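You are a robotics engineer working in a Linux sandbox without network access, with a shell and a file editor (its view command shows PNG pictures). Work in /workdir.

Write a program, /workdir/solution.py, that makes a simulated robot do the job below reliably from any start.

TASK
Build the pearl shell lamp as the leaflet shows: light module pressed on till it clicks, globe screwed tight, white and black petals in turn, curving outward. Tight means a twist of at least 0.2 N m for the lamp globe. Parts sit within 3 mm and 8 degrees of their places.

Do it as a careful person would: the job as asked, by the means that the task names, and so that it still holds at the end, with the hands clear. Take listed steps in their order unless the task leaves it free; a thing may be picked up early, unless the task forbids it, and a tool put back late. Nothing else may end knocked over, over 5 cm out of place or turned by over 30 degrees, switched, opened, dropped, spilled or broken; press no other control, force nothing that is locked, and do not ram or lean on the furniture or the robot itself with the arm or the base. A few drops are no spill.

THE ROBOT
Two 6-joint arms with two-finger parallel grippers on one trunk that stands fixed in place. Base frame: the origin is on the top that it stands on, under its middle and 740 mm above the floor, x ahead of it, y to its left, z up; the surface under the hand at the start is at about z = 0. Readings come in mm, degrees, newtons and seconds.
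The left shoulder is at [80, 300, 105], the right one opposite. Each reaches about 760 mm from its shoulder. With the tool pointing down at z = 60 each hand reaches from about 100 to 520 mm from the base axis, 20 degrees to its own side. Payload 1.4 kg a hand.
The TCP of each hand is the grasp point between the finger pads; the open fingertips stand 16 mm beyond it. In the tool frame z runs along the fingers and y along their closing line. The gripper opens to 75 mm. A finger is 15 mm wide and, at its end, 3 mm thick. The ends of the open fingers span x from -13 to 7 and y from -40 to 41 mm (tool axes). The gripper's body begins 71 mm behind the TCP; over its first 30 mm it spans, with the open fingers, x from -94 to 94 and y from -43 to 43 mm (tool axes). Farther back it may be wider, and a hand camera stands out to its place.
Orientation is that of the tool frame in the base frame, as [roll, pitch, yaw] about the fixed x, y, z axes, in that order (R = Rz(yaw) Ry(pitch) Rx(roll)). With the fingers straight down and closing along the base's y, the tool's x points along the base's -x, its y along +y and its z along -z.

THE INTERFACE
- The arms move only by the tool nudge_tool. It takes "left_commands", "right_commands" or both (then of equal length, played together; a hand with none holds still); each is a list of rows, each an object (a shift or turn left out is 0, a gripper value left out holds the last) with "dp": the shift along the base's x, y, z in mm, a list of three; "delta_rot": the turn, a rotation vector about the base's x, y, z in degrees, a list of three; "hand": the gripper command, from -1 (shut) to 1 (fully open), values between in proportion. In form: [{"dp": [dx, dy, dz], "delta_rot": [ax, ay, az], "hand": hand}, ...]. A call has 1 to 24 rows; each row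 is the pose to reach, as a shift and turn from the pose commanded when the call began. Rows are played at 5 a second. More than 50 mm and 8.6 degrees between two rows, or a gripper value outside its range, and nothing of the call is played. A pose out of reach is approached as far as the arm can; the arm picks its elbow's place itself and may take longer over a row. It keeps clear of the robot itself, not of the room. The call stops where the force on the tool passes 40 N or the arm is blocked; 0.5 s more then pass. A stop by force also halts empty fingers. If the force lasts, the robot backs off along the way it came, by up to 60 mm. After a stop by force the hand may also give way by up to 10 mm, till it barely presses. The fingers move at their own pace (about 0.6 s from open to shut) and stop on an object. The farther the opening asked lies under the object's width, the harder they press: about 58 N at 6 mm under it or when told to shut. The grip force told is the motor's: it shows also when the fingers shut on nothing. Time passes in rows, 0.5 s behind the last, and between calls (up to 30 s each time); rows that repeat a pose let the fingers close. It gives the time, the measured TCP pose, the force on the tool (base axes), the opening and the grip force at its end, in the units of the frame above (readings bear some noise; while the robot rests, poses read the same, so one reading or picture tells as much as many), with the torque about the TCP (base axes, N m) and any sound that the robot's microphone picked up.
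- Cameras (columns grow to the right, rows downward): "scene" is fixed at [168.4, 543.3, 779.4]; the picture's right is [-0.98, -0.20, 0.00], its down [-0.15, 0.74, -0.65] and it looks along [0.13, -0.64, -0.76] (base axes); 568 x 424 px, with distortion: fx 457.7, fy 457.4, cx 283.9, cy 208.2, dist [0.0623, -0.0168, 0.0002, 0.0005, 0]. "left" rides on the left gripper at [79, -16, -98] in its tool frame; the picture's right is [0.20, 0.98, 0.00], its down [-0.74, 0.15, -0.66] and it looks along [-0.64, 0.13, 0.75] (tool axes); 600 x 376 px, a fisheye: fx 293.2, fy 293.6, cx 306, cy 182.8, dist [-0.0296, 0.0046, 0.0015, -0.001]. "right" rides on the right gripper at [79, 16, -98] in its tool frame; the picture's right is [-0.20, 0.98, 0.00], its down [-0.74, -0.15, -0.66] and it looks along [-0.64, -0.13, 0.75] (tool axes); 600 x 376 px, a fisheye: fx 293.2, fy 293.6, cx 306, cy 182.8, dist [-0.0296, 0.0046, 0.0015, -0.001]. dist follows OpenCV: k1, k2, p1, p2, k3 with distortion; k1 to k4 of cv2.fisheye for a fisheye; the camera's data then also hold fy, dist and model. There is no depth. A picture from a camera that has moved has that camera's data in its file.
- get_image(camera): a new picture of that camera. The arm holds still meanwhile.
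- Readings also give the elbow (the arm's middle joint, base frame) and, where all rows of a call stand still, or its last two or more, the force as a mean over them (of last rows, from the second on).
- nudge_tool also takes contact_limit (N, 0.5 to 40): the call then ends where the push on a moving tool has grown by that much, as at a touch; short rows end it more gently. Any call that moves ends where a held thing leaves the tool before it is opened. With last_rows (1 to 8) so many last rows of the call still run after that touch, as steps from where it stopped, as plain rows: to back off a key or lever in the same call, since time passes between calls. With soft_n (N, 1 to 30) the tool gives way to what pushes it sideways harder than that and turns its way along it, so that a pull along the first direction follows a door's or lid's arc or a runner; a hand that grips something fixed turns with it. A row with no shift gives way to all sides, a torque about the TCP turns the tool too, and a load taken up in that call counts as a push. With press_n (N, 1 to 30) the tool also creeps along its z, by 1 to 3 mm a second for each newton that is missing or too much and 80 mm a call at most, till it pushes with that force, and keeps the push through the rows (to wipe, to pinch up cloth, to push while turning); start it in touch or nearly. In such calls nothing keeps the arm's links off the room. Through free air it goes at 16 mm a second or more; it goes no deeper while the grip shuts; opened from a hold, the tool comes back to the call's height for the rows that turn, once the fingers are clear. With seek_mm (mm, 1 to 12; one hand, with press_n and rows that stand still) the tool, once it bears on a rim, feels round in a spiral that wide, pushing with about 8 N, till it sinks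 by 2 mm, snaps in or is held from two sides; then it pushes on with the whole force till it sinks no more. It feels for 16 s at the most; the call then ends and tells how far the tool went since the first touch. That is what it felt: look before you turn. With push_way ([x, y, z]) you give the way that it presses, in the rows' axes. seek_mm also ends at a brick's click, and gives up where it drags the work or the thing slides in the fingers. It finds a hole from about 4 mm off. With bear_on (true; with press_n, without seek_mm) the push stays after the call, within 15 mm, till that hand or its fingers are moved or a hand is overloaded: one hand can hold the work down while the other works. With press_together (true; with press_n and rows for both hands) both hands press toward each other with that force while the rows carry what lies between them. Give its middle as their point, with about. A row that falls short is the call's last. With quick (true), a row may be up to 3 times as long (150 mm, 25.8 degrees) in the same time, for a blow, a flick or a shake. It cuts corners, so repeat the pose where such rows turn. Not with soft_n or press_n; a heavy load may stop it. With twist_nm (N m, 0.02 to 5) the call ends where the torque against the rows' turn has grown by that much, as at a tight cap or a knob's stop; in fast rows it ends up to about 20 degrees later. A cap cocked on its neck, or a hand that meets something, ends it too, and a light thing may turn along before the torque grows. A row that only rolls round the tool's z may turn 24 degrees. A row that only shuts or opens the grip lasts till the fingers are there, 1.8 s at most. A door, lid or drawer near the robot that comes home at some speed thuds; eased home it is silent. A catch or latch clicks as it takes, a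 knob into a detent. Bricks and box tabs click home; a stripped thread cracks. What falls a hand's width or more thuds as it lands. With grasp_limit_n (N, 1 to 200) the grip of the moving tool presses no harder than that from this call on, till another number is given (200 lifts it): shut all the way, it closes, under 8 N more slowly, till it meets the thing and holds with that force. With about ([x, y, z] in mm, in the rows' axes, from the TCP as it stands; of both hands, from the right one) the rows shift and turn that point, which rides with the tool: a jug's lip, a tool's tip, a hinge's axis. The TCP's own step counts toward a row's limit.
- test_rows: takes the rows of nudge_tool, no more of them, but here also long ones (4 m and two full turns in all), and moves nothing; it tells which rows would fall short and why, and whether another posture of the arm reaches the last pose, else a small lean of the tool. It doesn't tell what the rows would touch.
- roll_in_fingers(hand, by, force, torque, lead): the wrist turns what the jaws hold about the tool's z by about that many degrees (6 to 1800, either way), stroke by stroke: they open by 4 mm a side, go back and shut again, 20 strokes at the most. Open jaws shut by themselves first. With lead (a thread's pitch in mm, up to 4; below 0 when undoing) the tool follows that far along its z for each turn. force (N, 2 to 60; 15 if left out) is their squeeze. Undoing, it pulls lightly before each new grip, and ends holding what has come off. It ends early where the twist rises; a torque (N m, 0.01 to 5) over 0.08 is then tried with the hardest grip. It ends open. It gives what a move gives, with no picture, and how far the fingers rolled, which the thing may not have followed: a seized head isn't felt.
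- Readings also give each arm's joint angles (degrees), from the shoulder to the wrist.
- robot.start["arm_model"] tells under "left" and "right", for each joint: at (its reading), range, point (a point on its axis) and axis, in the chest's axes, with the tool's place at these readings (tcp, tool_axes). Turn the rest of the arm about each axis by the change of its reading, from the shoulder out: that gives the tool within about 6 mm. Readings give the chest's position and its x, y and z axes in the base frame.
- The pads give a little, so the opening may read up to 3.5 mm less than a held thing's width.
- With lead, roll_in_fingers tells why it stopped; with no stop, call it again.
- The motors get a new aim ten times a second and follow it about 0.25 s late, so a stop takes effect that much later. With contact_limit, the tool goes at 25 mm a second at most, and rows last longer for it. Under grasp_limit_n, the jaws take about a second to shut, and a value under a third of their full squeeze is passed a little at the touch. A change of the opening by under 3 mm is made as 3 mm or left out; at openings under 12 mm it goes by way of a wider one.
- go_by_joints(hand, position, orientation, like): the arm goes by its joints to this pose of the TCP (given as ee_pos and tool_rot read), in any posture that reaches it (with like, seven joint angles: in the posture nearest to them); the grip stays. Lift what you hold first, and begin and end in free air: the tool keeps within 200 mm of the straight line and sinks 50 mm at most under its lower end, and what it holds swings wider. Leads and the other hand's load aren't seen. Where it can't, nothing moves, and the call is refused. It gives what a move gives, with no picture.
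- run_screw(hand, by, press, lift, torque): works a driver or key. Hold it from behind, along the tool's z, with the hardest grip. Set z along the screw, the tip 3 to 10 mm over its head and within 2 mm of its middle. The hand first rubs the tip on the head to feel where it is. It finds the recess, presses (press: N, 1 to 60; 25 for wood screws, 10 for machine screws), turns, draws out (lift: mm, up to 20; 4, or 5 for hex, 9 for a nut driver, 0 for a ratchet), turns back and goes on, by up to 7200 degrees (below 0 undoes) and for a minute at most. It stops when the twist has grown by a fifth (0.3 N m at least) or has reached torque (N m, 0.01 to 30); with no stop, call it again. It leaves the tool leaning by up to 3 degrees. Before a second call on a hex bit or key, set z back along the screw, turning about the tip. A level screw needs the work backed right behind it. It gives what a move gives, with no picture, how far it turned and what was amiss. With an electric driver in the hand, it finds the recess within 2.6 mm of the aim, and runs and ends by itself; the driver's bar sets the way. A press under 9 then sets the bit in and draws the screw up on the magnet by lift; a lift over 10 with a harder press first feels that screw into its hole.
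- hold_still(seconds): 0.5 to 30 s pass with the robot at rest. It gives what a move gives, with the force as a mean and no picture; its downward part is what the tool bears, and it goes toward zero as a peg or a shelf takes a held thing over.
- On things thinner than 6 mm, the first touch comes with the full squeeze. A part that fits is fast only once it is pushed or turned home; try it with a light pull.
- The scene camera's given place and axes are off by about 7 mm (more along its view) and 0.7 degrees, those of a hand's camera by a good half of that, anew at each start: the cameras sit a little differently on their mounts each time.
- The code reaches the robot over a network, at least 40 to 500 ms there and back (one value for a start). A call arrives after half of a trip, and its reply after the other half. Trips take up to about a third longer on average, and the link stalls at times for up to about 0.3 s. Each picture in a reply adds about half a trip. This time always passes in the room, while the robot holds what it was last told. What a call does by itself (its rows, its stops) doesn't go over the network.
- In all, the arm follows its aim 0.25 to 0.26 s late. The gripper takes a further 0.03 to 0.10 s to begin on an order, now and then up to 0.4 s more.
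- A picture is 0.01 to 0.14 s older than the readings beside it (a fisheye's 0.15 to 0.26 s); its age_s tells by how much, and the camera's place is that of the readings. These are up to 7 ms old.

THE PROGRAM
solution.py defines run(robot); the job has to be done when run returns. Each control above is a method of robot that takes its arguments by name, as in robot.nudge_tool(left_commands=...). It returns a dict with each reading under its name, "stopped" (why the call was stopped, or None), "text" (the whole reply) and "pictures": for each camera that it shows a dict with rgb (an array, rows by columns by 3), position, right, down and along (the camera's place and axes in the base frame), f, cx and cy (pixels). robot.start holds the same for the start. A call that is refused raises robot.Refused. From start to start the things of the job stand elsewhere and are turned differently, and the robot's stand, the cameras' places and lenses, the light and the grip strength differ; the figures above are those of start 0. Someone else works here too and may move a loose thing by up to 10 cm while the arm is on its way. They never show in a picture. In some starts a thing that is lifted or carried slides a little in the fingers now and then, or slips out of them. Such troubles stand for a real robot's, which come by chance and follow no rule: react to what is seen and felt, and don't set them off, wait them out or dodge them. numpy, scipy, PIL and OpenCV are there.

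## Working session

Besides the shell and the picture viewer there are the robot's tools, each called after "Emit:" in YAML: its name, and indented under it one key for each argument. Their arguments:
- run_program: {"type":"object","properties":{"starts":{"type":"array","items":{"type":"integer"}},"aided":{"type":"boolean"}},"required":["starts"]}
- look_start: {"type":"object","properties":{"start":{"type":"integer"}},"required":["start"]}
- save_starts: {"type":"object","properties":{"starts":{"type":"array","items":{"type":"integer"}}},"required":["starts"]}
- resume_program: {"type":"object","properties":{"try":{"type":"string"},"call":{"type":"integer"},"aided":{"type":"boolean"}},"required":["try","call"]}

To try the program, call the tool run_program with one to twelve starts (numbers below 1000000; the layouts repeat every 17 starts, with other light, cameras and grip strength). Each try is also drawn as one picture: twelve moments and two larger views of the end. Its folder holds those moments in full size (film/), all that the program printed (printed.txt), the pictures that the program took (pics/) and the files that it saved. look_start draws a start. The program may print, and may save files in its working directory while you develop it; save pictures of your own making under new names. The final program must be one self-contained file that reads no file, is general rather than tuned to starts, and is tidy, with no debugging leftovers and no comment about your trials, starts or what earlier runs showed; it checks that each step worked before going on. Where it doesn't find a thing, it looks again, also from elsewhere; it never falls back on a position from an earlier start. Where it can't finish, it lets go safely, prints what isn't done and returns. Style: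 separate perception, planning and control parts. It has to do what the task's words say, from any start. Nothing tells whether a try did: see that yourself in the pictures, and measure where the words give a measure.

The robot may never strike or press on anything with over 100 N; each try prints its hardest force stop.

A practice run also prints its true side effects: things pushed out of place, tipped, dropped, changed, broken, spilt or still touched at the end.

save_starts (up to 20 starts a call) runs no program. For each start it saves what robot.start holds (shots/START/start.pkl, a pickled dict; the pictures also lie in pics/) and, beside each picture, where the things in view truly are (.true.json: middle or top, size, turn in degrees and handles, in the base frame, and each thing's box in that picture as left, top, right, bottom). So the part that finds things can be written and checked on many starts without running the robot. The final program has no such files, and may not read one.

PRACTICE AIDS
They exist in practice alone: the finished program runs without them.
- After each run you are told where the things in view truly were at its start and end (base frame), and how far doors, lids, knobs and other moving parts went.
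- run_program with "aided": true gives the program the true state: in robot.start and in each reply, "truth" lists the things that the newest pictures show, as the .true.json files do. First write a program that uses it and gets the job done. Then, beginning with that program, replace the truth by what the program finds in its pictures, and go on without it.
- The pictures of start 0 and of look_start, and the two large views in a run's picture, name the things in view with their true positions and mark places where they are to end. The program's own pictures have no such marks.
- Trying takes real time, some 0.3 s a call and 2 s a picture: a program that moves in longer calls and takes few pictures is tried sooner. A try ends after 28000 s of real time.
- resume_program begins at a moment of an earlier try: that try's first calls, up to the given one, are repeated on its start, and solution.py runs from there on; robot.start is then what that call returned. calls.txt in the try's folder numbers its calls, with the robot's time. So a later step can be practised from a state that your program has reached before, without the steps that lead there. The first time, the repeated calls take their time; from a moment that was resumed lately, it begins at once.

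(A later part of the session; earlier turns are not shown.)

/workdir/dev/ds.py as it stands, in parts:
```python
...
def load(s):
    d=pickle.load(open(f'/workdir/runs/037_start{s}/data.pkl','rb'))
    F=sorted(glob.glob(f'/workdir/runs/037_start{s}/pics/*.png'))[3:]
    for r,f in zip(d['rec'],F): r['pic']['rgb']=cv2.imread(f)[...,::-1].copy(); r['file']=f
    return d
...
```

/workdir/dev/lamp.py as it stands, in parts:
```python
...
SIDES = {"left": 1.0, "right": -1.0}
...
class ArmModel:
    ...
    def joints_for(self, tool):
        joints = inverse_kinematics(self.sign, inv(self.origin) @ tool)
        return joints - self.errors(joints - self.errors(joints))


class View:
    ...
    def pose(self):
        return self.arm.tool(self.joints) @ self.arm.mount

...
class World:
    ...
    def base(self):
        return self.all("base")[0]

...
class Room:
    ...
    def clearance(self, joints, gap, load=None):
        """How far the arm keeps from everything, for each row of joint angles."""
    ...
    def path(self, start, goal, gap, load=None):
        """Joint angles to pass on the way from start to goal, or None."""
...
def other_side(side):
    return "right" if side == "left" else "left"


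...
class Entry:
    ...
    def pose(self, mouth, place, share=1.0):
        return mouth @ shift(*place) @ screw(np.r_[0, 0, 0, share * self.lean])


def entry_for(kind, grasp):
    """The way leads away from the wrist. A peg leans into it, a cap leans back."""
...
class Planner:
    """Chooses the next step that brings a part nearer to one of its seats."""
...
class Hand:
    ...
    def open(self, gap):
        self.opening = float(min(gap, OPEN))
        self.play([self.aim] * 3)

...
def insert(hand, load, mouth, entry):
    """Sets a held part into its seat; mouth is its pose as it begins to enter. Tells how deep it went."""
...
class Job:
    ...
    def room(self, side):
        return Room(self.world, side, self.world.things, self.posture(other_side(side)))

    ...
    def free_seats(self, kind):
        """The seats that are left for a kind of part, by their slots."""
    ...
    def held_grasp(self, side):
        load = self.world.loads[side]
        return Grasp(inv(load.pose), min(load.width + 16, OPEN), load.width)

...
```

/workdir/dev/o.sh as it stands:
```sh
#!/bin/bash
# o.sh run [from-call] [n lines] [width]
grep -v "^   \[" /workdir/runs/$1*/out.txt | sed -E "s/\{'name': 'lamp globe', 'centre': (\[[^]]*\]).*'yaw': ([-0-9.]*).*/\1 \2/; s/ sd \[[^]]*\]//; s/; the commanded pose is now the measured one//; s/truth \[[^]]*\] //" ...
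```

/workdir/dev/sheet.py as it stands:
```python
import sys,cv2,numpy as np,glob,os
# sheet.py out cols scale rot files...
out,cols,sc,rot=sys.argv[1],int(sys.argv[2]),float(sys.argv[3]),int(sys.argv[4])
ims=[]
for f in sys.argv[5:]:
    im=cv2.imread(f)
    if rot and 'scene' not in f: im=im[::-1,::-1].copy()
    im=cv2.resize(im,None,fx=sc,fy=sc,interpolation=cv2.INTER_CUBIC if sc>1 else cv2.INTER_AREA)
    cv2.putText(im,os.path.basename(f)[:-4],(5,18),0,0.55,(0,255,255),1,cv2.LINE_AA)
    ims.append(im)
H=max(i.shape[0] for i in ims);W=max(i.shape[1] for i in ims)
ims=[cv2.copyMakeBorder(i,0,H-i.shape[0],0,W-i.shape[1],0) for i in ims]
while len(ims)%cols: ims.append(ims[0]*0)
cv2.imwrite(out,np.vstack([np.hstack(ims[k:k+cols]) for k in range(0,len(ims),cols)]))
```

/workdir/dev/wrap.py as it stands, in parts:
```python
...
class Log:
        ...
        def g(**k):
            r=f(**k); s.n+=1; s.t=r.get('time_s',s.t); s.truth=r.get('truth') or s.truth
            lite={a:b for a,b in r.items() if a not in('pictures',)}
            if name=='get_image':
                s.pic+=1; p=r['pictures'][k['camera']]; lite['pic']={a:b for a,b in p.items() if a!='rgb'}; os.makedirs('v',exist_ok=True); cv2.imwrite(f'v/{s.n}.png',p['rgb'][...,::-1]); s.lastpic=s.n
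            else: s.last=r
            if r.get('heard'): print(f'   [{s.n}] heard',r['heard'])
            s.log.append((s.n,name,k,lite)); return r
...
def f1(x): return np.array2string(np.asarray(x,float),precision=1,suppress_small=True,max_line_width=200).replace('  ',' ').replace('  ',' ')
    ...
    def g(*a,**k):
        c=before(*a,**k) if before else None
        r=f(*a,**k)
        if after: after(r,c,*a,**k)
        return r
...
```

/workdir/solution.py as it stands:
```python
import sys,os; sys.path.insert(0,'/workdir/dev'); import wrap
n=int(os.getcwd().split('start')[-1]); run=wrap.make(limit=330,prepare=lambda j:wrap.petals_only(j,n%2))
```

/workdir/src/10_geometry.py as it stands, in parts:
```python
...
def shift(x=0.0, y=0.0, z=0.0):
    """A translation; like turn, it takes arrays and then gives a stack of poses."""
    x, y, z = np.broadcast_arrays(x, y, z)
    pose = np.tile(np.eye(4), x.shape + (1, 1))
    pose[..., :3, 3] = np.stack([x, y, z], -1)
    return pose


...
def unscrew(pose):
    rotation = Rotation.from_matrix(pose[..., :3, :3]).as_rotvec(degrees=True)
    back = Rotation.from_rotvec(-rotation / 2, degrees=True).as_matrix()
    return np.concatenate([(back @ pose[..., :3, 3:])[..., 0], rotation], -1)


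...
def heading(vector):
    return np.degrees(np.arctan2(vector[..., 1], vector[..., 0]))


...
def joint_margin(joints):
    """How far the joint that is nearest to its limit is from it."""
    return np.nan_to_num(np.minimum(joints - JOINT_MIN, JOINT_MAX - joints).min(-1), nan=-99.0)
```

```bash
cd /workdir; dev/o.sh 050_start149 220 44 190; echo; dev/o.sh 050_start143 177 14 190; echo;  dev/o.sh 050_start139 112 8 190; python3 dev/sheet.py view/a.png 3 0.6 1 runs/050_start149/v/{226,228,231,233,236}.png 2>&1 | tail -1; ls runs/050_start149/v | sort -n | tail -50 | tr '\n' ' '
```

```text
[220 380s]   lamp True slots 3 seen 0.67 m 0.63 tilt 0 err [-1.8 -0. 3.4] dtilt 0.9
[220 380s]   fitted black petal [ 0.2 -2.1 -0.4 -3.2 -1.1 -0.7] seen 0.85 m 0.87 tilt 4 err [ 0.2 -2.9 0.9] dtilt -3.8
[220 380s] PICK black petal left cost 10.4 w 15.0 open 34.0 gc 2.0 at [ 462. -214.6 10.6] down 40.9
[227 396s]   take tilt 108 err [-4.2 1.2 -4.6] dtilt 1.4
[230 403s]   gap 15.2 slip [-1.6 -0. 0.1 -0. -0. -0. ]
Trying again: the left arm stopped: stopped in row 7 (left hand): the held thing left the tool.
[233 408s] search black petal [ 432.4 -165.7 57.9]
[241 426s] PICK black petal left cost 12.0 w 15.0 open 34.0 gc 1.6 at [ 464.4 -212.7 10.5] down 40.7
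[248 442s]   take tilt 108 err [-4.6 0.9 -4.7] dtilt 1.4
[251 450s]   gap 15.2 slip [-0.9 0. 0.4 0. 0.1 -0. ]
[253 452s]   load own True 8 seen 0.41 q 0.57 step [-0. -1.7 0.9 -4.6 -0.3 0.1] tilt 109 err [-3. -0.8 0.4] dtilt -4.1
[253 452s] PASS cost 7.2 [205.3 -11.6 157.9]
[256 458s]   load own True 8 seen 0.40 q 0.50 step [ 0. 0.2 0.5 -0.1 0.1 0.2] tilt 100 err [-2.5 3.3 4.7] dtilt -1.1
[262 472s]   take tilt 100 err [ 1.1 -1.1 4. ] dtilt 1.0
Trying again: the right arm stopped: out of reach.
[264 476s] PASS cost 10.4 [205.3 -11.6 157.9]
[269 487s]   load own False 8 seen 0.43 q 0.50 step [ 0. 0. -0. 0. 0. -0.] tilt 100 err [-1. 3.8 4. ] dtilt -1.2
[274 499s]   take tilt 100 err [ 2.1 -0.7 3.1] dtilt 0.5
Trying again: the right arm can't reach its goal.
[275 500s] PASS cost 11.3 [324.8 123.3 247.7]
[282 516s]   load own True 8 seen 0.42 q 0.69 step [-0. 1.7 0.1 9.4 -0. 0.2] tilt 130 err [ 1.1 1.3 -0.6] dtilt 0.2
[287 526s]   take tilt 130 err [-0.1 -2.5 -2.7] dtilt 2.1
[290 532s]   gap 3.6 slip [-0.1 -0. -0.4 0. 0.2 -0. ]
[294 537s]   load other True 1 seen 0.86 q 0.90 step [-0.6 0.5 0.3 0.3 0.6 -0.1] tilt 131 err [ 1.6 -3.1 -2.6] dtilt 0.5
[295 543s] FITP right cost 3.2 [330.6 -2.3 25.9] az -65 down 75.8
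[299 556s]   lamp True slots 3 seen 0.37 m 0.89 tilt 0 err [-1.6 -2.7 -0.7] dtilt 1.0
Trying again: the right arm stopped: stopped in row 7 (right hand): the held thing left the tool.
[302 562s] search black petal [ 376.6 -360. 227.7]
[309 576s] PICK black petal right cost 24.7 w 15.0 open 34.0 gc 2.4 at [ 322.6 -649.  3.3] down 4.
[313 586s] search black petal [ 322.6 -649.  3.3]
[364 664s] stopped by harness
[364 664s] END cpu 71

[177 290s]   lamp True slots 4 seen 0.78 m 0.85 tilt 0 err [4.2 2.6 5.8] dtilt 0.9
[177 290s]   fitted black petal [ 0.3 -0.4 -0.6 -2.3 -0.7 -1.5] seen 0.88 m 0.84 tilt 4 err [ 4.2 -0.2 1.2] dtilt -3.9
[177 290s] PICK black petal left cost 15.4 w 28.0 open 47.0 gc 6.2 at [ 325.1 -125.2 10.8] down 31.
[184 302s]   take tilt 108 err [-1.4 0.8 -2.7] dtilt 0.3
Trying again: the left hand has missed the black petal.
[189 314s] search black petal [ 320.5 -126.  7.7]
[196 328s] PICK black petal left cost 10.1 w 15.0 open 34.0 gc 2.6 at [ 322.7 -110.8 10.9] down 33.4
[202 343s]   take tilt 108 err [-1.8 0.8 -1.4] dtilt 0.0
[205 349s]   gap 15.2 slip [ -0.1 -1.1 -0.5 -5.2 -0.1 -19.3]
[207 351s]   load own True 1 seen 0.72 q 0.98 step [-0.1 -2.2 4.2 -4. 0.6 -0.3] tilt 102 err [-0.8 0.1 -1.3] dtilt 0.5
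[207 351s] PASS cost 5.9 [370.2 -64.1 157.4]
[210 357s]   load own True 1 seen 0.72 q 1.00 step [-0.1 0. -0. 0.1 0.2 -0. ] tilt 67 err [ 3.2 0.7 -1. ] dtilt 1.0
[216 368s]   take tilt 68 err [ 5.3 2.6 -0.9] dtilt -1.1
[219 373s]   gap 3.5 slip [ 0.5 -0. -0.2 -0. 0. -0. ]

[119 220s]   take tilt 108 err [ 2.9 -1.6 2.9] dtilt 0.6
Trying again: the right arm stopped: out of reach.
[120 222s] search black petal [ 96. -100.6 13.3]
[127 235s] PICK black petal right cost 9.7 w 15.0 open 34.0 gc 0.0 at [ 96. -99.1 12.2] down 19.1
[133 245s]   take tilt 108 err [ 1.6 -2.6 2.9] dtilt 0.9
[136 252s]   gap 15.6 slip [-0.6 -0. -0.5 0. -0.2 0. ]
[138 254s]   load own True 1 seen 0.56 q 1.00 step [ 0.2 0.8 1.2 -0.2 0.1 -0. ] tilt 108 err [ 2.9 -3.9 3.6] dtilt 0.7
[138 254s] PASS cost 8.0 [247.7 9.2 128.1]
TypeError: 'NoneType' object is not subscriptable
183.png 185.png 189.png 191.png 193.png 196.png 198.png 200.png 202.png 204.png 206.png 208.png 211.png 214.png 216.png 220.png 225.png 227.png 238.png 241.png 246.png 248.png 253.png 256.png 260.png 269.png 273.png 282.png 285.png 294.png 299.png 306.png 309.png 312.png 316.png 319.png 323.png 327.png 330.png 333.png 336.png 339.png 342.png 345.png 348.png 351.png 354.png 358.png 361.png 364.png 
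```

```bash
cd /workdir; python3 dev/sheet.py view/a.png 4 0.62 1 runs/050_start149/v/{306,309,312,323,327,330,333,336,339,342,345,348}.png; cat runs/050_start149/printed.txt | tail -3; python3 - <<'EOF'
import sys,pickle; sys.path.insert(0,'/workdir/dev')
import wrap; from wrap import *
L=pickle.load(open('/workdir/runs/050_start149/log.pkl','rb'))['log']
for n,name,k,r in L:
    if n>300 and name=='get_image':
        print(n,k['camera'],f1(r['pic']['position']),[(t['centre'],t['tilt'],t['box']) for t in r.get('truth',[]) if 'black' in t['name'] and t['centre'][2]<40])
EOF
```

```text
4 troubles; [364 664s] stopped by harness | [364 664s] END cpu 71Traceback (most recent call last):
  File "<stdin>", line 6, in <module>
KeyError: 'box'
```

View /workdir/view/a.png

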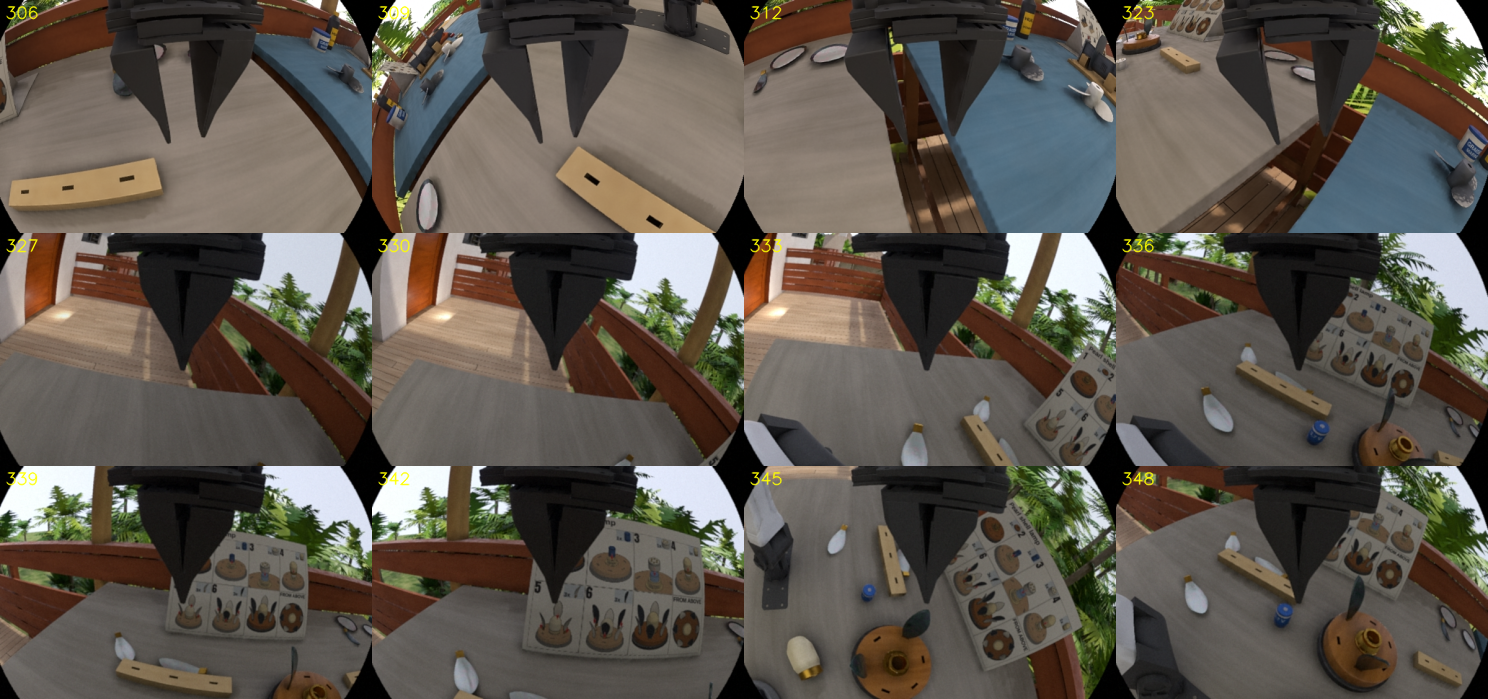

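```bash
cd /workdir; for d in runs/04[4-9]* runs/050*; do [ -f $d/out.txt ] && { n=$(grep -c "PICK" $d/out.txt); awk -v d=$d -v n=$n '/PICK/{k=$4" "$5; a="PICK"} /PASS|FIT|LAY/{a=$3} /left the tool|has lost/{print d, n" picks:", k, a}' $d/out.txt; }; done; grep -c PICK runs/04[4-9]*/out.txt runs/050*/out.txt | awk -F: '{s+=$2} END{print NR" runs", s" picks"}'; sed -n 1,85p src/20_vision.py
```

```text
runs/044_start119 3 picks: globe right FIT
runs/044_start119 3 picks: globe right FIT
runs/044_start119 3 picks: globe right FIT
runs/044_start119 3 picks: globe right FIT
runs/044_start119 3 picks: globe right FIT
runs/044_start119 3 picks: globe right FIT
runs/044_start119 3 picks: globe right FIT
runs/044_start119 3 picks: globe right FIT
runs/044_start119 3 picks: globe right FIT
runs/044_start119 3 picks: globe right FIT
runs/044_start123 4 picks: module right PICK
runs/044_start123 4 picks: globe right FIT
runs/044_start123 4 picks: globe right FIT
runs/044_start123 4 picks: globe right FIT
runs/044_start123 4 picks: globe right FIT
runs/044_start123 4 picks: globe right FIT
runs/044_start123 4 picks: globe right FIT
runs/044_start123 4 picks: globe right FIT
runs/044_start129 4 picks: globe right FIT
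runs/044_start129 4 picks: globe right FIT
runs/044_start129 4 picks: globe right FIT
runs/044_start129 4 picks: globe right FIT
runs/044_start129 4 picks: globe right FIT
runs/044_start129 4 picks: globe right FIT
runs/044_start129 4 picks: globe right FIT
runs/044_start129 4 picks: globe right FIT
runs/044_start129 4 picks: globe right FIT
runs/044_start129 4 picks: globe right FIT
runs/044_start129 4 picks: globe right FIT
runs/045_start143 6 picks: white petal PASS
runs/045_start150 5 picks: white petal PICK
runs/047_start144 3 picks: white petal PICK
runs/048_start144 2 picks: white petal PICK
runs/050_start144 3 picks: white petal PICK
runs/050_start149 5 picks: black petal PICK
runs/050_start149 5 picks: black petal FITP
48 runs 119 picks


# ======================================================================================
# PERCEPTION: colours, outlines, the arms' true poses and where the things are
# ======================================================================================

SWATCHES = np.array([  # material; log brightness, red/green and blue/green beside the table's; their spreads
    (BRASS, 0.15, 0.120, -0.420, 0.20, 0.030, 0.090), (BRASS, -0.31, 0.195, -0.700, 0.30, 0.032, 0.140),
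    (BRASS, -0.73, 0.273, -0.945, 0.20, 0.040, 0.140), (BRASS, -1.35, 0.520, -1.020, 0.24, 0.110, 0.230),
    (BLUE, -0.23, -0.177, 0.309, 0.30, 0.051, 0.060), (BLUE, -0.51, -0.343, 0.476, 0.32, 0.058, 0.050),
    (BLUE, -0.57, -0.519, 0.589, 0.30, 0.066, 0.040),
    (ORANGE, 0.13, 0.151, -0.048, 0.17, 0.041, 0.048), (ORANGE, -0.10, 0.245, -0.187, 0.17, 0.025, 0.050),
    (ORANGE, -0.28, 0.305, -0.353, 0.20, 0.022, 0.065), (ORANGE, -0.45, 0.356, -0.546, 0.22, 0.024, 0.070),
    (CREAM, 0.34, 0.009, -0.090, 0.14, 0.011, 0.023), (CREAM, 0.08, 0.037, -0.138, 0.22, 0.015, 0.027),
    (WHITE, 0.43, -0.030, 0.040, 0.12, 0.012, 0.024), (WHITE, 0.40, -0.012, -0.010, 0.11, 0.014, 0.035),
    (PEARL, 0.53, -0.074, 0.103, 0.13, 0.020, 0.016), (PEARL, 0.27, -0.062, 0.066, 0.16, 0.028, 0.022),
    (PEARL, 0.00, -0.060, 0.065, 0.16, 0.022, 0.022),
    (TEAL, -0.42, -0.135, 0.116, 0.22, 0.041, 0.053), (TEAL, -0.88, -0.240, 0.110, 0.20, 0.046, 0.040),
    (TEAL, -0.95, -0.150, 0.190, 0.17, 0.044, 0.040), (TEAL, -1.05, -0.357, 0.048, 0.18, 0.079, 0.040),
    (WOOD, 0.19, 0.099, -0.231, 0.15, 0.012, 0.022), (WOOD, 0.07, 0.082, -0.189, 0.30, 0.012, 0.021),
    (WOOD, -0.39, 0.126, -0.281, 0.20, 0.016, 0.036),
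    (DARK, -0.85, -0.044, 0.093, 0.25, 0.024, 0.032), (DARK, -1.20, -0.011, 0.052, 0.28, 0.032, 0.040),
    (TABLE, 0.00, 0.000, 0.000, 0.10, 0.010, 0.014), (TABLE, -0.25, 0.005, -0.008, 0.22, 0.016, 0.022)],
    np.float32)
STRANGE_COLOUR = 1.0  # the likelihood of a colour that belongs to no known material


def beliefs(colours, favoured=None):
    """For each colour, the chance of each material; a favoured one gets the benefit of the doubt."""
    mean, weight = SWATCHES[:, 1:4], SWATCHES[:, 4:] ** -2
    flat = colours.reshape(-1, 3)
    distance = flat ** 2 @ weight.T - 2 * flat @ (mean * weight).T + np.sum(mean ** 2 * weight, 1)
    tail = 1 / (1 + distance / 12) ** 2
    member = (SWATCHES[:, :1] == np.arange(TABLE + 1)) * np.sqrt(weight.prod(1))[:, None].astype(np.float32)
    likelihood = (tail * tail * tail * tail @ member).reshape(colours.shape[:-1] + (-1,))
    if favoured is not None:
        likelihood *= 1 + 4 * (favoured[..., None] == np.arange(TABLE + 1))
    return likelihood / (likelihood.sum(-1, keepdims=True) + STRANGE_COLOUR)


def log_colours(rgb):
    red, green, blue = np.moveaxis(np.log(rgb.astype(np.float32) + 8), -1, 0)
    return np.stack([(red + green + blue) / 3, red - green, blue - green], -1)


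def sample(image, pixels):
    pixels = pixels.astype(np.float32)
    return cv2.remap(image, pixels[..., 0], pixels[..., 1], cv2.INTER_LINEAR)


def picture_pose(picture):
    axes = np.array([picture["right"], picture["down"], picture["along"]]).T
    return make_pose(picture["position"], Rotation.from_matrix(axes).as_matrix())


def read_pose(reply, side):
    rotation = Rotation.from_euler("xyz", reply[side + "_tool_rot"], degrees=True)
    return make_pose(reply[side + "_ee_pos"], rotation.as_matrix())


class Camera:
    """A hand's fisheye camera: its lens, its useful field, and the table's colour as it shows it."""

    def __init__(self, picture):
        self.focal = np.array([picture["f"], picture["fy"]])
        self.centre = np.array([picture["cx"], picture["cy"]])
        self.bend = np.r_[np.asarray(picture["dist"])[::-1], 1]
        self.table_colour = np.array([4.68, 0.065, -0.09], np.float32)
        rows, columns = picture["rgb"].shape[:2]
        self.grid = self.rays(np.stack(np.meshgrid(np.arange(columns), np.arange(rows)), -1)).astype(np.float32)
        self.field = ((self.grid[..., 2] > 0.56) & (np.arange(rows) < 290)[:, None]).astype(np.uint8) * 255

    def project(self, points):
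        radius = np.maximum(norm(points[..., :2], axis=-1, keepdims=True), 1e-9)
        angle = np.minimum(np.arctan2(radius, points[..., 2:]), 1.5)
        return self.centre + self.focal * points[..., :2] / radius * angle * np.polyval(self.bend, angle ** 2)

    def rays(self, pixels):
        flat = (pixels - self.centre) / self.focal
        angle = bent = np.maximum(norm(flat, axis=-1, keepdims=True), 1e-9)
        for _ in range(5):
            angle = bent / np.polyval(self.bend, angle ** 2)
        return np.concatenate([flat / bent * np.sin(angle), np.cos(angle)], -1)
```

```bash
cd /workdir; sed -n 147,370p src/20_vision.py
```

```text
    def mask_fingers(self):
        between = np.linspace(0, 1, 5)[:, None, None]
        cover = np.zeros_like(self.free)
        for finger in finger_shapes(self.gap):
            rings = apply(inv(self.arm.mount), finger.points).reshape(-1, 4, 3)
            for upper, lower in zip(rings, rings[1:]):
                pixels = self.camera.project(upper + between * (lower - upper)).reshape(-1, 2)
                cv2.fillConvexPoly(cover, cv2.convexHull(np.round(pixels).astype(np.int32)), 255)
        self.free[cv2.dilate(cover, np.ones((5, 5), np.uint8)) > 0] = 0

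    def even_light(self):
        """Takes out shade and bright patches, going by the table around each place."""
        colours = self.colours(self.rgb[2::4, 2::4])
        table = (norm(colours[..., 1:], axis=2) < 0.035) & (abs(colours[..., 0] + 0.15) < 0.45)
        table = (table & (self.free[2::4, 2::4] > 0)).astype(np.float32)
        shade = cv2.GaussianBlur(table * colours[..., 0], (0, 0), 7) / (cv2.GaussianBlur(table, (0, 0), 7) + 0.05)
        gain = np.exp(-cv2.resize(shade, self.rgb.shape[1::-1]))[..., None]
        self.rgb = np.clip((self.rgb + np.float32(8)) * gain - 7.5, 0, 255).astype(np.uint8)

    def colours(self, rgb):
        return log_colours(rgb) - self.camera.table_colour

    def on_plane(self, rays, height):
        """Where rays of this camera meet a level plane; far away for those that don't."""
        pose = self.pose
        rays = rays @ pose[:3, :3].T
        return pose[:3, 3] + rays * (height - pose[2, 3]) / np.minimum(rays[..., 2:], -1e-3)

    def shows(self, points):
        """Which of these points, given in the camera's frame, are in the picture and clear of the hand."""
        return sample(self.free, self.camera.project(points)[None])[0] == 255

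    @cached_property
    def slots(self):
        """The rays to dark marks on an orange ground."""
        red = self.rgb[..., 0].astype(np.float32)
        ground = cv2.morphologyEx(red, cv2.MORPH_CLOSE, np.ones((19, 19), np.uint8))
        count, labels, boxes, _ = cv2.connectedComponentsWithStats((red < 0.6 * ground).astype(np.uint8))
        marks = []
        for label, (left, top, width, height, area) in enumerate(boxes):
            window = np.s_[top - 4:top + height + 4, left - 4:left + width + 4]
            if not 8 <= area <= 900 or min(left, top) < 4 or self.free[window].min() == 0:
                continue
            near, gap, far = (cv2.dilate((labels[window] == label).astype(np.uint8), np.ones((k, k), np.uint8)) > 0
                              for k in (3, 5, 7))
            around = self.colours(self.rgb[window][far & ~gap])
            if np.mean(beliefs(around)[:, ORANGE] > 0.3) < 0.75:
                continue
            light, dark = np.median(red[window][far & ~gap]), np.percentile(red[window][labels[window] == label], 40)
            weight = np.clip(((light - red[window]) / max(light - dark, 1) - 0.2) / 0.6, 0, 1) * near
            rows, columns = np.indices(weight.shape)
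            marks.append(np.array([np.sum(weight * columns), np.sum(weight * rows)]) / weight.sum()
                         + [left - 4, top - 4])
        return self.camera.rays(np.reshape(marks, (-1, 2)))

    @cached_property
    def lights(self):
        """The rays to small yellow marks."""
        _, red, blue = np.moveaxis(self.colours(self.rgb), -1, 0)
        yellow = (blue < -0.4) & (red < 0.05 - 0.2 * blue) & (self.free > 0)
        _, _, boxes, centres = cv2.connectedComponentsWithStats(yellow.astype(np.uint8))
        return self.camera.rays(centres[(boxes[:, 4] > 6) & (boxes[:, 4] < 200)])


def learn_table_colour(views):
    """Sets the colour that a camera's pictures are compared with."""
    colours = []
    for view in views:
        x, y, _ = np.moveaxis(view.on_plane(view.camera.grid[::4, ::4], 0), -1, 0)
        table = (view.free[::4, ::4] > 0) & (x > 80) & (x < 470) & (abs(y) < 500)
        colours.append(log_colours(view.rgb[::4, ::4][table]))
    colours, camera = np.concatenate(colours), views[0].camera
    for width in (0.2, 0.07):
        alike = norm((colours - camera.table_colour) * [0.2, 1, 1], axis=1) < width
        if alike.any():
            camera.table_colour = np.median(colours[alike], 0)


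# ---- fitting a shape's outline in one picture ----

def covariance(spreads, frame):
    """The covariance of a thing's pose, from spreads along and about the axes of a frame within the thing."""
    rotation = frame[:3, :3]
    lever = np.cross(frame[:3, 3], rotation.T).T * np.pi / 180
    carry = np.block([[rotation, lever], [np.zeros((3, 3)), rotation]]) * spreads
    return carry @ carry.T


def find_edges(view, pixels, normals, materials, reach):
    """How far along each normal its material ends, and how clear that is (0 to 1).

    Petals mirror what is around them, so a white one also ends where it gets warmer, a black one where it gets lighter.
    """
    offsets = np.arange(-np.ceil(reach) - 3.5, np.ceil(reach) + 3.6, 0.5)
    track = pixels[:, None] + offsets[:, None] * normals[:, None]
    colours = view.colours(sample(view.rgb, track))
    belief = np.take_along_axis(beliefs(colours, materials[:, None]), materials[:, None, None], 2)[..., 0]
    bright, warm = colours[..., 0], colours[..., 1] - colours[..., 2]
    shiny = (np.clip(1 - warm / 0.55, 0, 1) * (bright > -0.9) * (materials[:, None] == PEARL)
             + np.clip(np.minimum(-0.7 - 2.5 * bright, 3 - 3 * warm), 0, 1) * (materials[:, None] == TEAL))
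    total = np.cumsum(np.pad([belief, shiny], ((0, 0), (0, 0), (1, 0))), 2)
    mean = (total[..., 5:] - total[..., :-5]) / 5
    drop = np.maximum(mean[..., :-8] - mean[..., 8:], 0).max(0)
    change = (colours[:, 8:-4] - colours[:, 4:-8]) * [1, 2, 2]
    contrast = norm(change * np.exp(colours[:, 6:-6, :1]), axis=2)
    free = cv2.erode(sample(view.free, track), np.ones((1, 7), np.uint8))[:, 6:-6] == 255
    offsets = offsets[6:-6]
    best = 1 + np.argmax((drop * np.sqrt(contrast) * free * np.exp(-0.5 * (offsets / reach) ** 2))[:, 1:-1], 1)
    rows = np.arange(len(best))
    before, peak, after = (np.sqrt(drop[rows, best + k]) * contrast[rows, best + k] for k in (-1, 0, 1))
    fine = np.clip(0.25 * (before - after) / np.minimum(before - 2 * peak + after, -1e-6), -0.4, 0.4)
    return offsets[best] + fine, np.clip(2.5 * drop[rows, best] - 0.4, 0, 1) * free[rows, best]


@dataclass(eq=False)
class Sighting:
    """What one picture tells of a thing's pose in the camera's frame."""

    arm: ArmModel
    joints: np.ndarray
    pose: np.ndarray
    weights: np.ndarray = field(default_factory=lambda: np.zeros((6, 6)))
    offset: np.ndarray = field(default_factory=lambda: np.zeros(6))
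    seen: float = 0.0  # the share of the outline that is in view
    match: float = 0.0  # the share of that which was found
    marks: int = 0  # how many of the base's slots or of the module's lights were found

    @property
    def quality(self):
        return max(self.match * min(self.seen / 0.25, 1), min(self.marks / 5, 1))

    @property
    def good(self):
        return self.quality > 0.5


def outline_terms(view, shape, pose, reach, others):
    """Points of the outline, the ways out of it, how far out the edges were found, and how clearly."""
    points, steps, outward, materials = shape.outline(inv(pose)[:3, 3])
    if len(points) < 8:
        return None
    visible = view.shows(apply(pose, points))
    for other, other_pose in others:
        visible &= ~other.hides(inv(other_pose)[:3, 3], apply(inv(other_pose) @ pose, points))
    if visible.sum() < 8:
        return None
    points, steps, outward, materials = points[visible], steps[visible], outward[visible], materials[visible]
    placed = apply(pose, points)
    pixels = view.camera.project(placed)
    normals = unit(view.camera.project(apply(pose, points + 0.1 * outward)) - pixels)
    offsets, clarity = find_edges(view, pixels, normals, materials, reach)
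    found = view.camera.rays(pixels + offsets[:, None] * normals) @ pose[:3, :3]
    misses = view.camera.focal[0] * np.sum(outward * (found - unit(placed) @ pose[:3, :3]), 1)
    lengths = norm(view.camera.project(apply(pose, points + steps)) - pixels, axis=1)
    return points, outward, misses, clarity, np.minimum(lengths / 5, 1), visible.mean()


def slot_terms(view, pose, reach):
    """The same for the middles of the base's slots, with two ways for each."""
    points = apply(turn("z", np.arange(6) * 60.0), [[SLOT_RING, 0, BASE_TOP]])[:, 0]
    rays, found = unit(points - inv(pose)[:3, 3]), view.slots @ pose[:3, :3]
    terms = []
    for point, ray in zip(points, rays):
        misses = view.camera.focal[0] * (found - ray)
        if len(found) and norm(misses, axis=1).min() < reach:
            across = unit(np.cross(ray, UP))
            terms += [np.r_[point, way, way @ misses[norm(misses, axis=1).argmin()]]
                      for way in (across, np.cross(ray, across))]
    terms = np.reshape(terms, (-1, 7))
    return terms[:, :3], terms[:, 3:6], terms[:, 6]


def light_terms(view, pose, reach):
    """The same for the ring of lights on the module's top, with one way for each."""
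    eye, found = inv(pose)[:3, 3], view.lights @ pose[:3, :3]
    outward = unit((eye + found * (LIGHT_HEIGHT - eye[2]) / np.minimum(found[:, 2:], -0.1)) * [1, 1, 0])
    points = LIGHT_RING * outward + LIGHT_HEIGHT * UP
    ways, misses = unit(np.cross(np.cross(UP, outward), points - eye)), found - unit(points - eye)
    near = (view.camera.focal[0] * norm(misses, axis=1) < reach) & (found[:, 2] < -0.1)
    return points[near], ways[near], view.camera.focal[0] * np.sum(ways * misses, 1)[near]


MARK_TERMS = {SHAPES["base"]: slot_terms, SHAPES["module"]: light_terms}


def sight(view, shape, expected, doubt, others=(), wobble=(0.4, 0.12)):
    """Fits a shape near its expected pose in the camera's frame; doubt is that pose's covariance."""
    sighting = Sighting(view.arm, view.joints, expected)
    focal, eye = view.camera.focal[0], inv(expected)
    moves = np.c_[np.tile(np.eye(3), (2, 1)), np.cross(shape.points[[0, -1], None], np.eye(3)).reshape(6, 3) / 57.3]
    spread = np.sqrt(np.max(np.sum(moves @ doubt * moves, 1)))
    reach = np.clip(1.5 * spread * focal / norm(shape.middle - eye[:3, 3]), 3, 16)
    prior = inv(doubt)
    for reach in [r for r in reach * 0.65 ** np.arange(5) if r > 2.8] + [2.5, 2.5]:
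        pose = sighting.pose
        terms = outline_terms(view, shape, pose, reach, others)
        if terms is None:
            return Sighting(view.arm, view.joints, expected)
        points, ways, misses, clarity, share, sighting.seen = terms
        sighting.match = np.average((clarity > 0.3) & (abs(misses) < 1.5), weights=share + 1e-6)
        weights, swell = clarity * share / 0.7 ** 2, np.ones(len(points))
        if shape in MARK_TERMS:
            more = MARK_TERMS[shape](view, pose, reach + 1.5)
            points, ways, misses = (np.concatenate(pair) for pair in zip((points, ways, misses), more))
            sighting.marks = len(np.unique(more[0], axis=0))
            weights = np.r_[weights / (1 + min(sighting.marks, 5)), np.full(len(more[0]), 25.0)]
            swell = np.r_[swell, 0 * more[2]]
        scale = focal / norm(apply(pose, points), axis=1)[:, None]
        slopes = np.c_[ways * scale, np.cross(points, ways) * scale * np.pi / 180, swell]
        pull = np.r_[prior @ unscrew(inv(pose) @ expected), 0]
        stiffness = block_diag(prior, 1 / 0.45 ** 2)
        step = np.zeros(7)
        for width in (reach, reach / 2, reach / 3):
            weighted = slopes.T * weights / (1 + ((misses - slopes @ step) / width) ** 2) ** 2
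            step = np.linalg.solve(weighted @ slopes + stiffness, weighted @ misses + pull)
        sighting.pose = pose @ screw(step[:6])
    information, slope = weighted @ slopes, weighted @ (misses - slopes[:, :6] @ step[:6])
    share = information[:6, 6] / (information[6, 6] + stiffness[6, 6])
    information, slope = information[:6, :6] - np.outer(share, information[6, :6]), slope[:6] - share * slope[6]
    blur = inv(np.eye(6) + information @ covariance(np.repeat(wobble, 3), eye))
    values, axes = np.linalg.eigh((blur @ information + (blur @ information).T) / 2)
    roots = np.sqrt(np.maximum(values, 1e-6))
    sighting.weights, sighting.offset = (axes * roots).T, axes.T @ blur @ slope / roots * (values > 1e-6)
    return sighting
```

```bash
cd /workdir; ls runs/050_start150/ck | sort -n | head -5; cat > /tmp/a.py <<'EOF'
import sys,pickle; sys.path.insert(0,'/workdir/dev')
import wrap; from wrap import *
for n in (53,69):
  j=pickle.load(open(f'/workdir/runs/050_start150/ck/{n}.pkl','rb')); W=j.world
  print(j.whites,j.slot,f1(W.base.pose[:2,3]),heading(W.base.pose[:,0]))
  side=[s for s in SIDES if W.loads[s]][0]; g=j.held_grasp(side)
  P=Planner(W,'white petal',[(s,6*(k!=j.slot)) for k,s in j.free_seats('white petal').items()])
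  if n==53:
    for f in P.fits[other_side(side)][:4]: print(f.side,f.cost,f1(f.pose[:3,3]),f1(W.arms[f.side].joints_for(f.tool)),f1(unscrew(f.grasp.tool)))
    continue
  print(side,f1(unscrew(g.tool)))
  for k,seat in j.free_seats('white petal').items():
    e=entry_for('white petal',g); room=P.rooms[side]; ent=e.pose(seat@shift(z=14),e.landing)@g.tool; t=seat@g.tool
    T=np.array([t,ent,shift(z=24)@ent,t@shift(z=-25),t@shift(z=-50)]); q=room.arm.joints_for(T)
    print(k,f1(seat[:3,3]),f1(q[:,2]),f1(joint_margin(q)),f1(room.clearance(np.nan_to_num(q),4)),f1(room.clearance(np.nan_to_num(q),24)))
EOF
python3 /tmp/a.py
```

```text
42.pkl
53.pkl
69.pkl
70.pkl
71.pkl
[0, 2, 4] 0 [ 378.4 -178.7] 21.621503810710298
left 5.472183550323185 [ 434.3 -156.6 25.8] [38.5 41.4 73.2 12.5 52.1 4. ] [-69.4 -3.7 31.9 -15.1 117.8 -26.1]
left 6.39343531397096 [ 434.3 -156.6 25.8] [ 38.5 36.5 95.1 -22.7 54.8 15.1] [-63.4 -4.1 39.1 -17.5 103.1 -22.9]
[0, 2, 4] 0 [ 378.4 -178.7] 21.621503810710298
left [-72.3 -4.1 28.1 -15.2 119.9 -26. ]
0 [ 434.3 -156.6 25.8] [70.5 40.4 25.8 74.7 78. ] [50.6 38.4 23.8 49.2 47.7] [30. 15.5 25.7 30. 30. ] [26.1 7. 18.5 30. 30. ]
2 [ 331.4 -141.4 26. ] [nan nan nan nan nan] [-99. -99. -99. -99. -99.] [30. 30. 30. 30. 30.] [30. 30. 30. 30. 30.]
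4 [ 369.7 -238. 25.9] [nan nan nan nan nan] [-99. -99. -99. -99. -99.] [30. 30. 30. 30. 30.] [30. 30. 30. 30. 30.]
```

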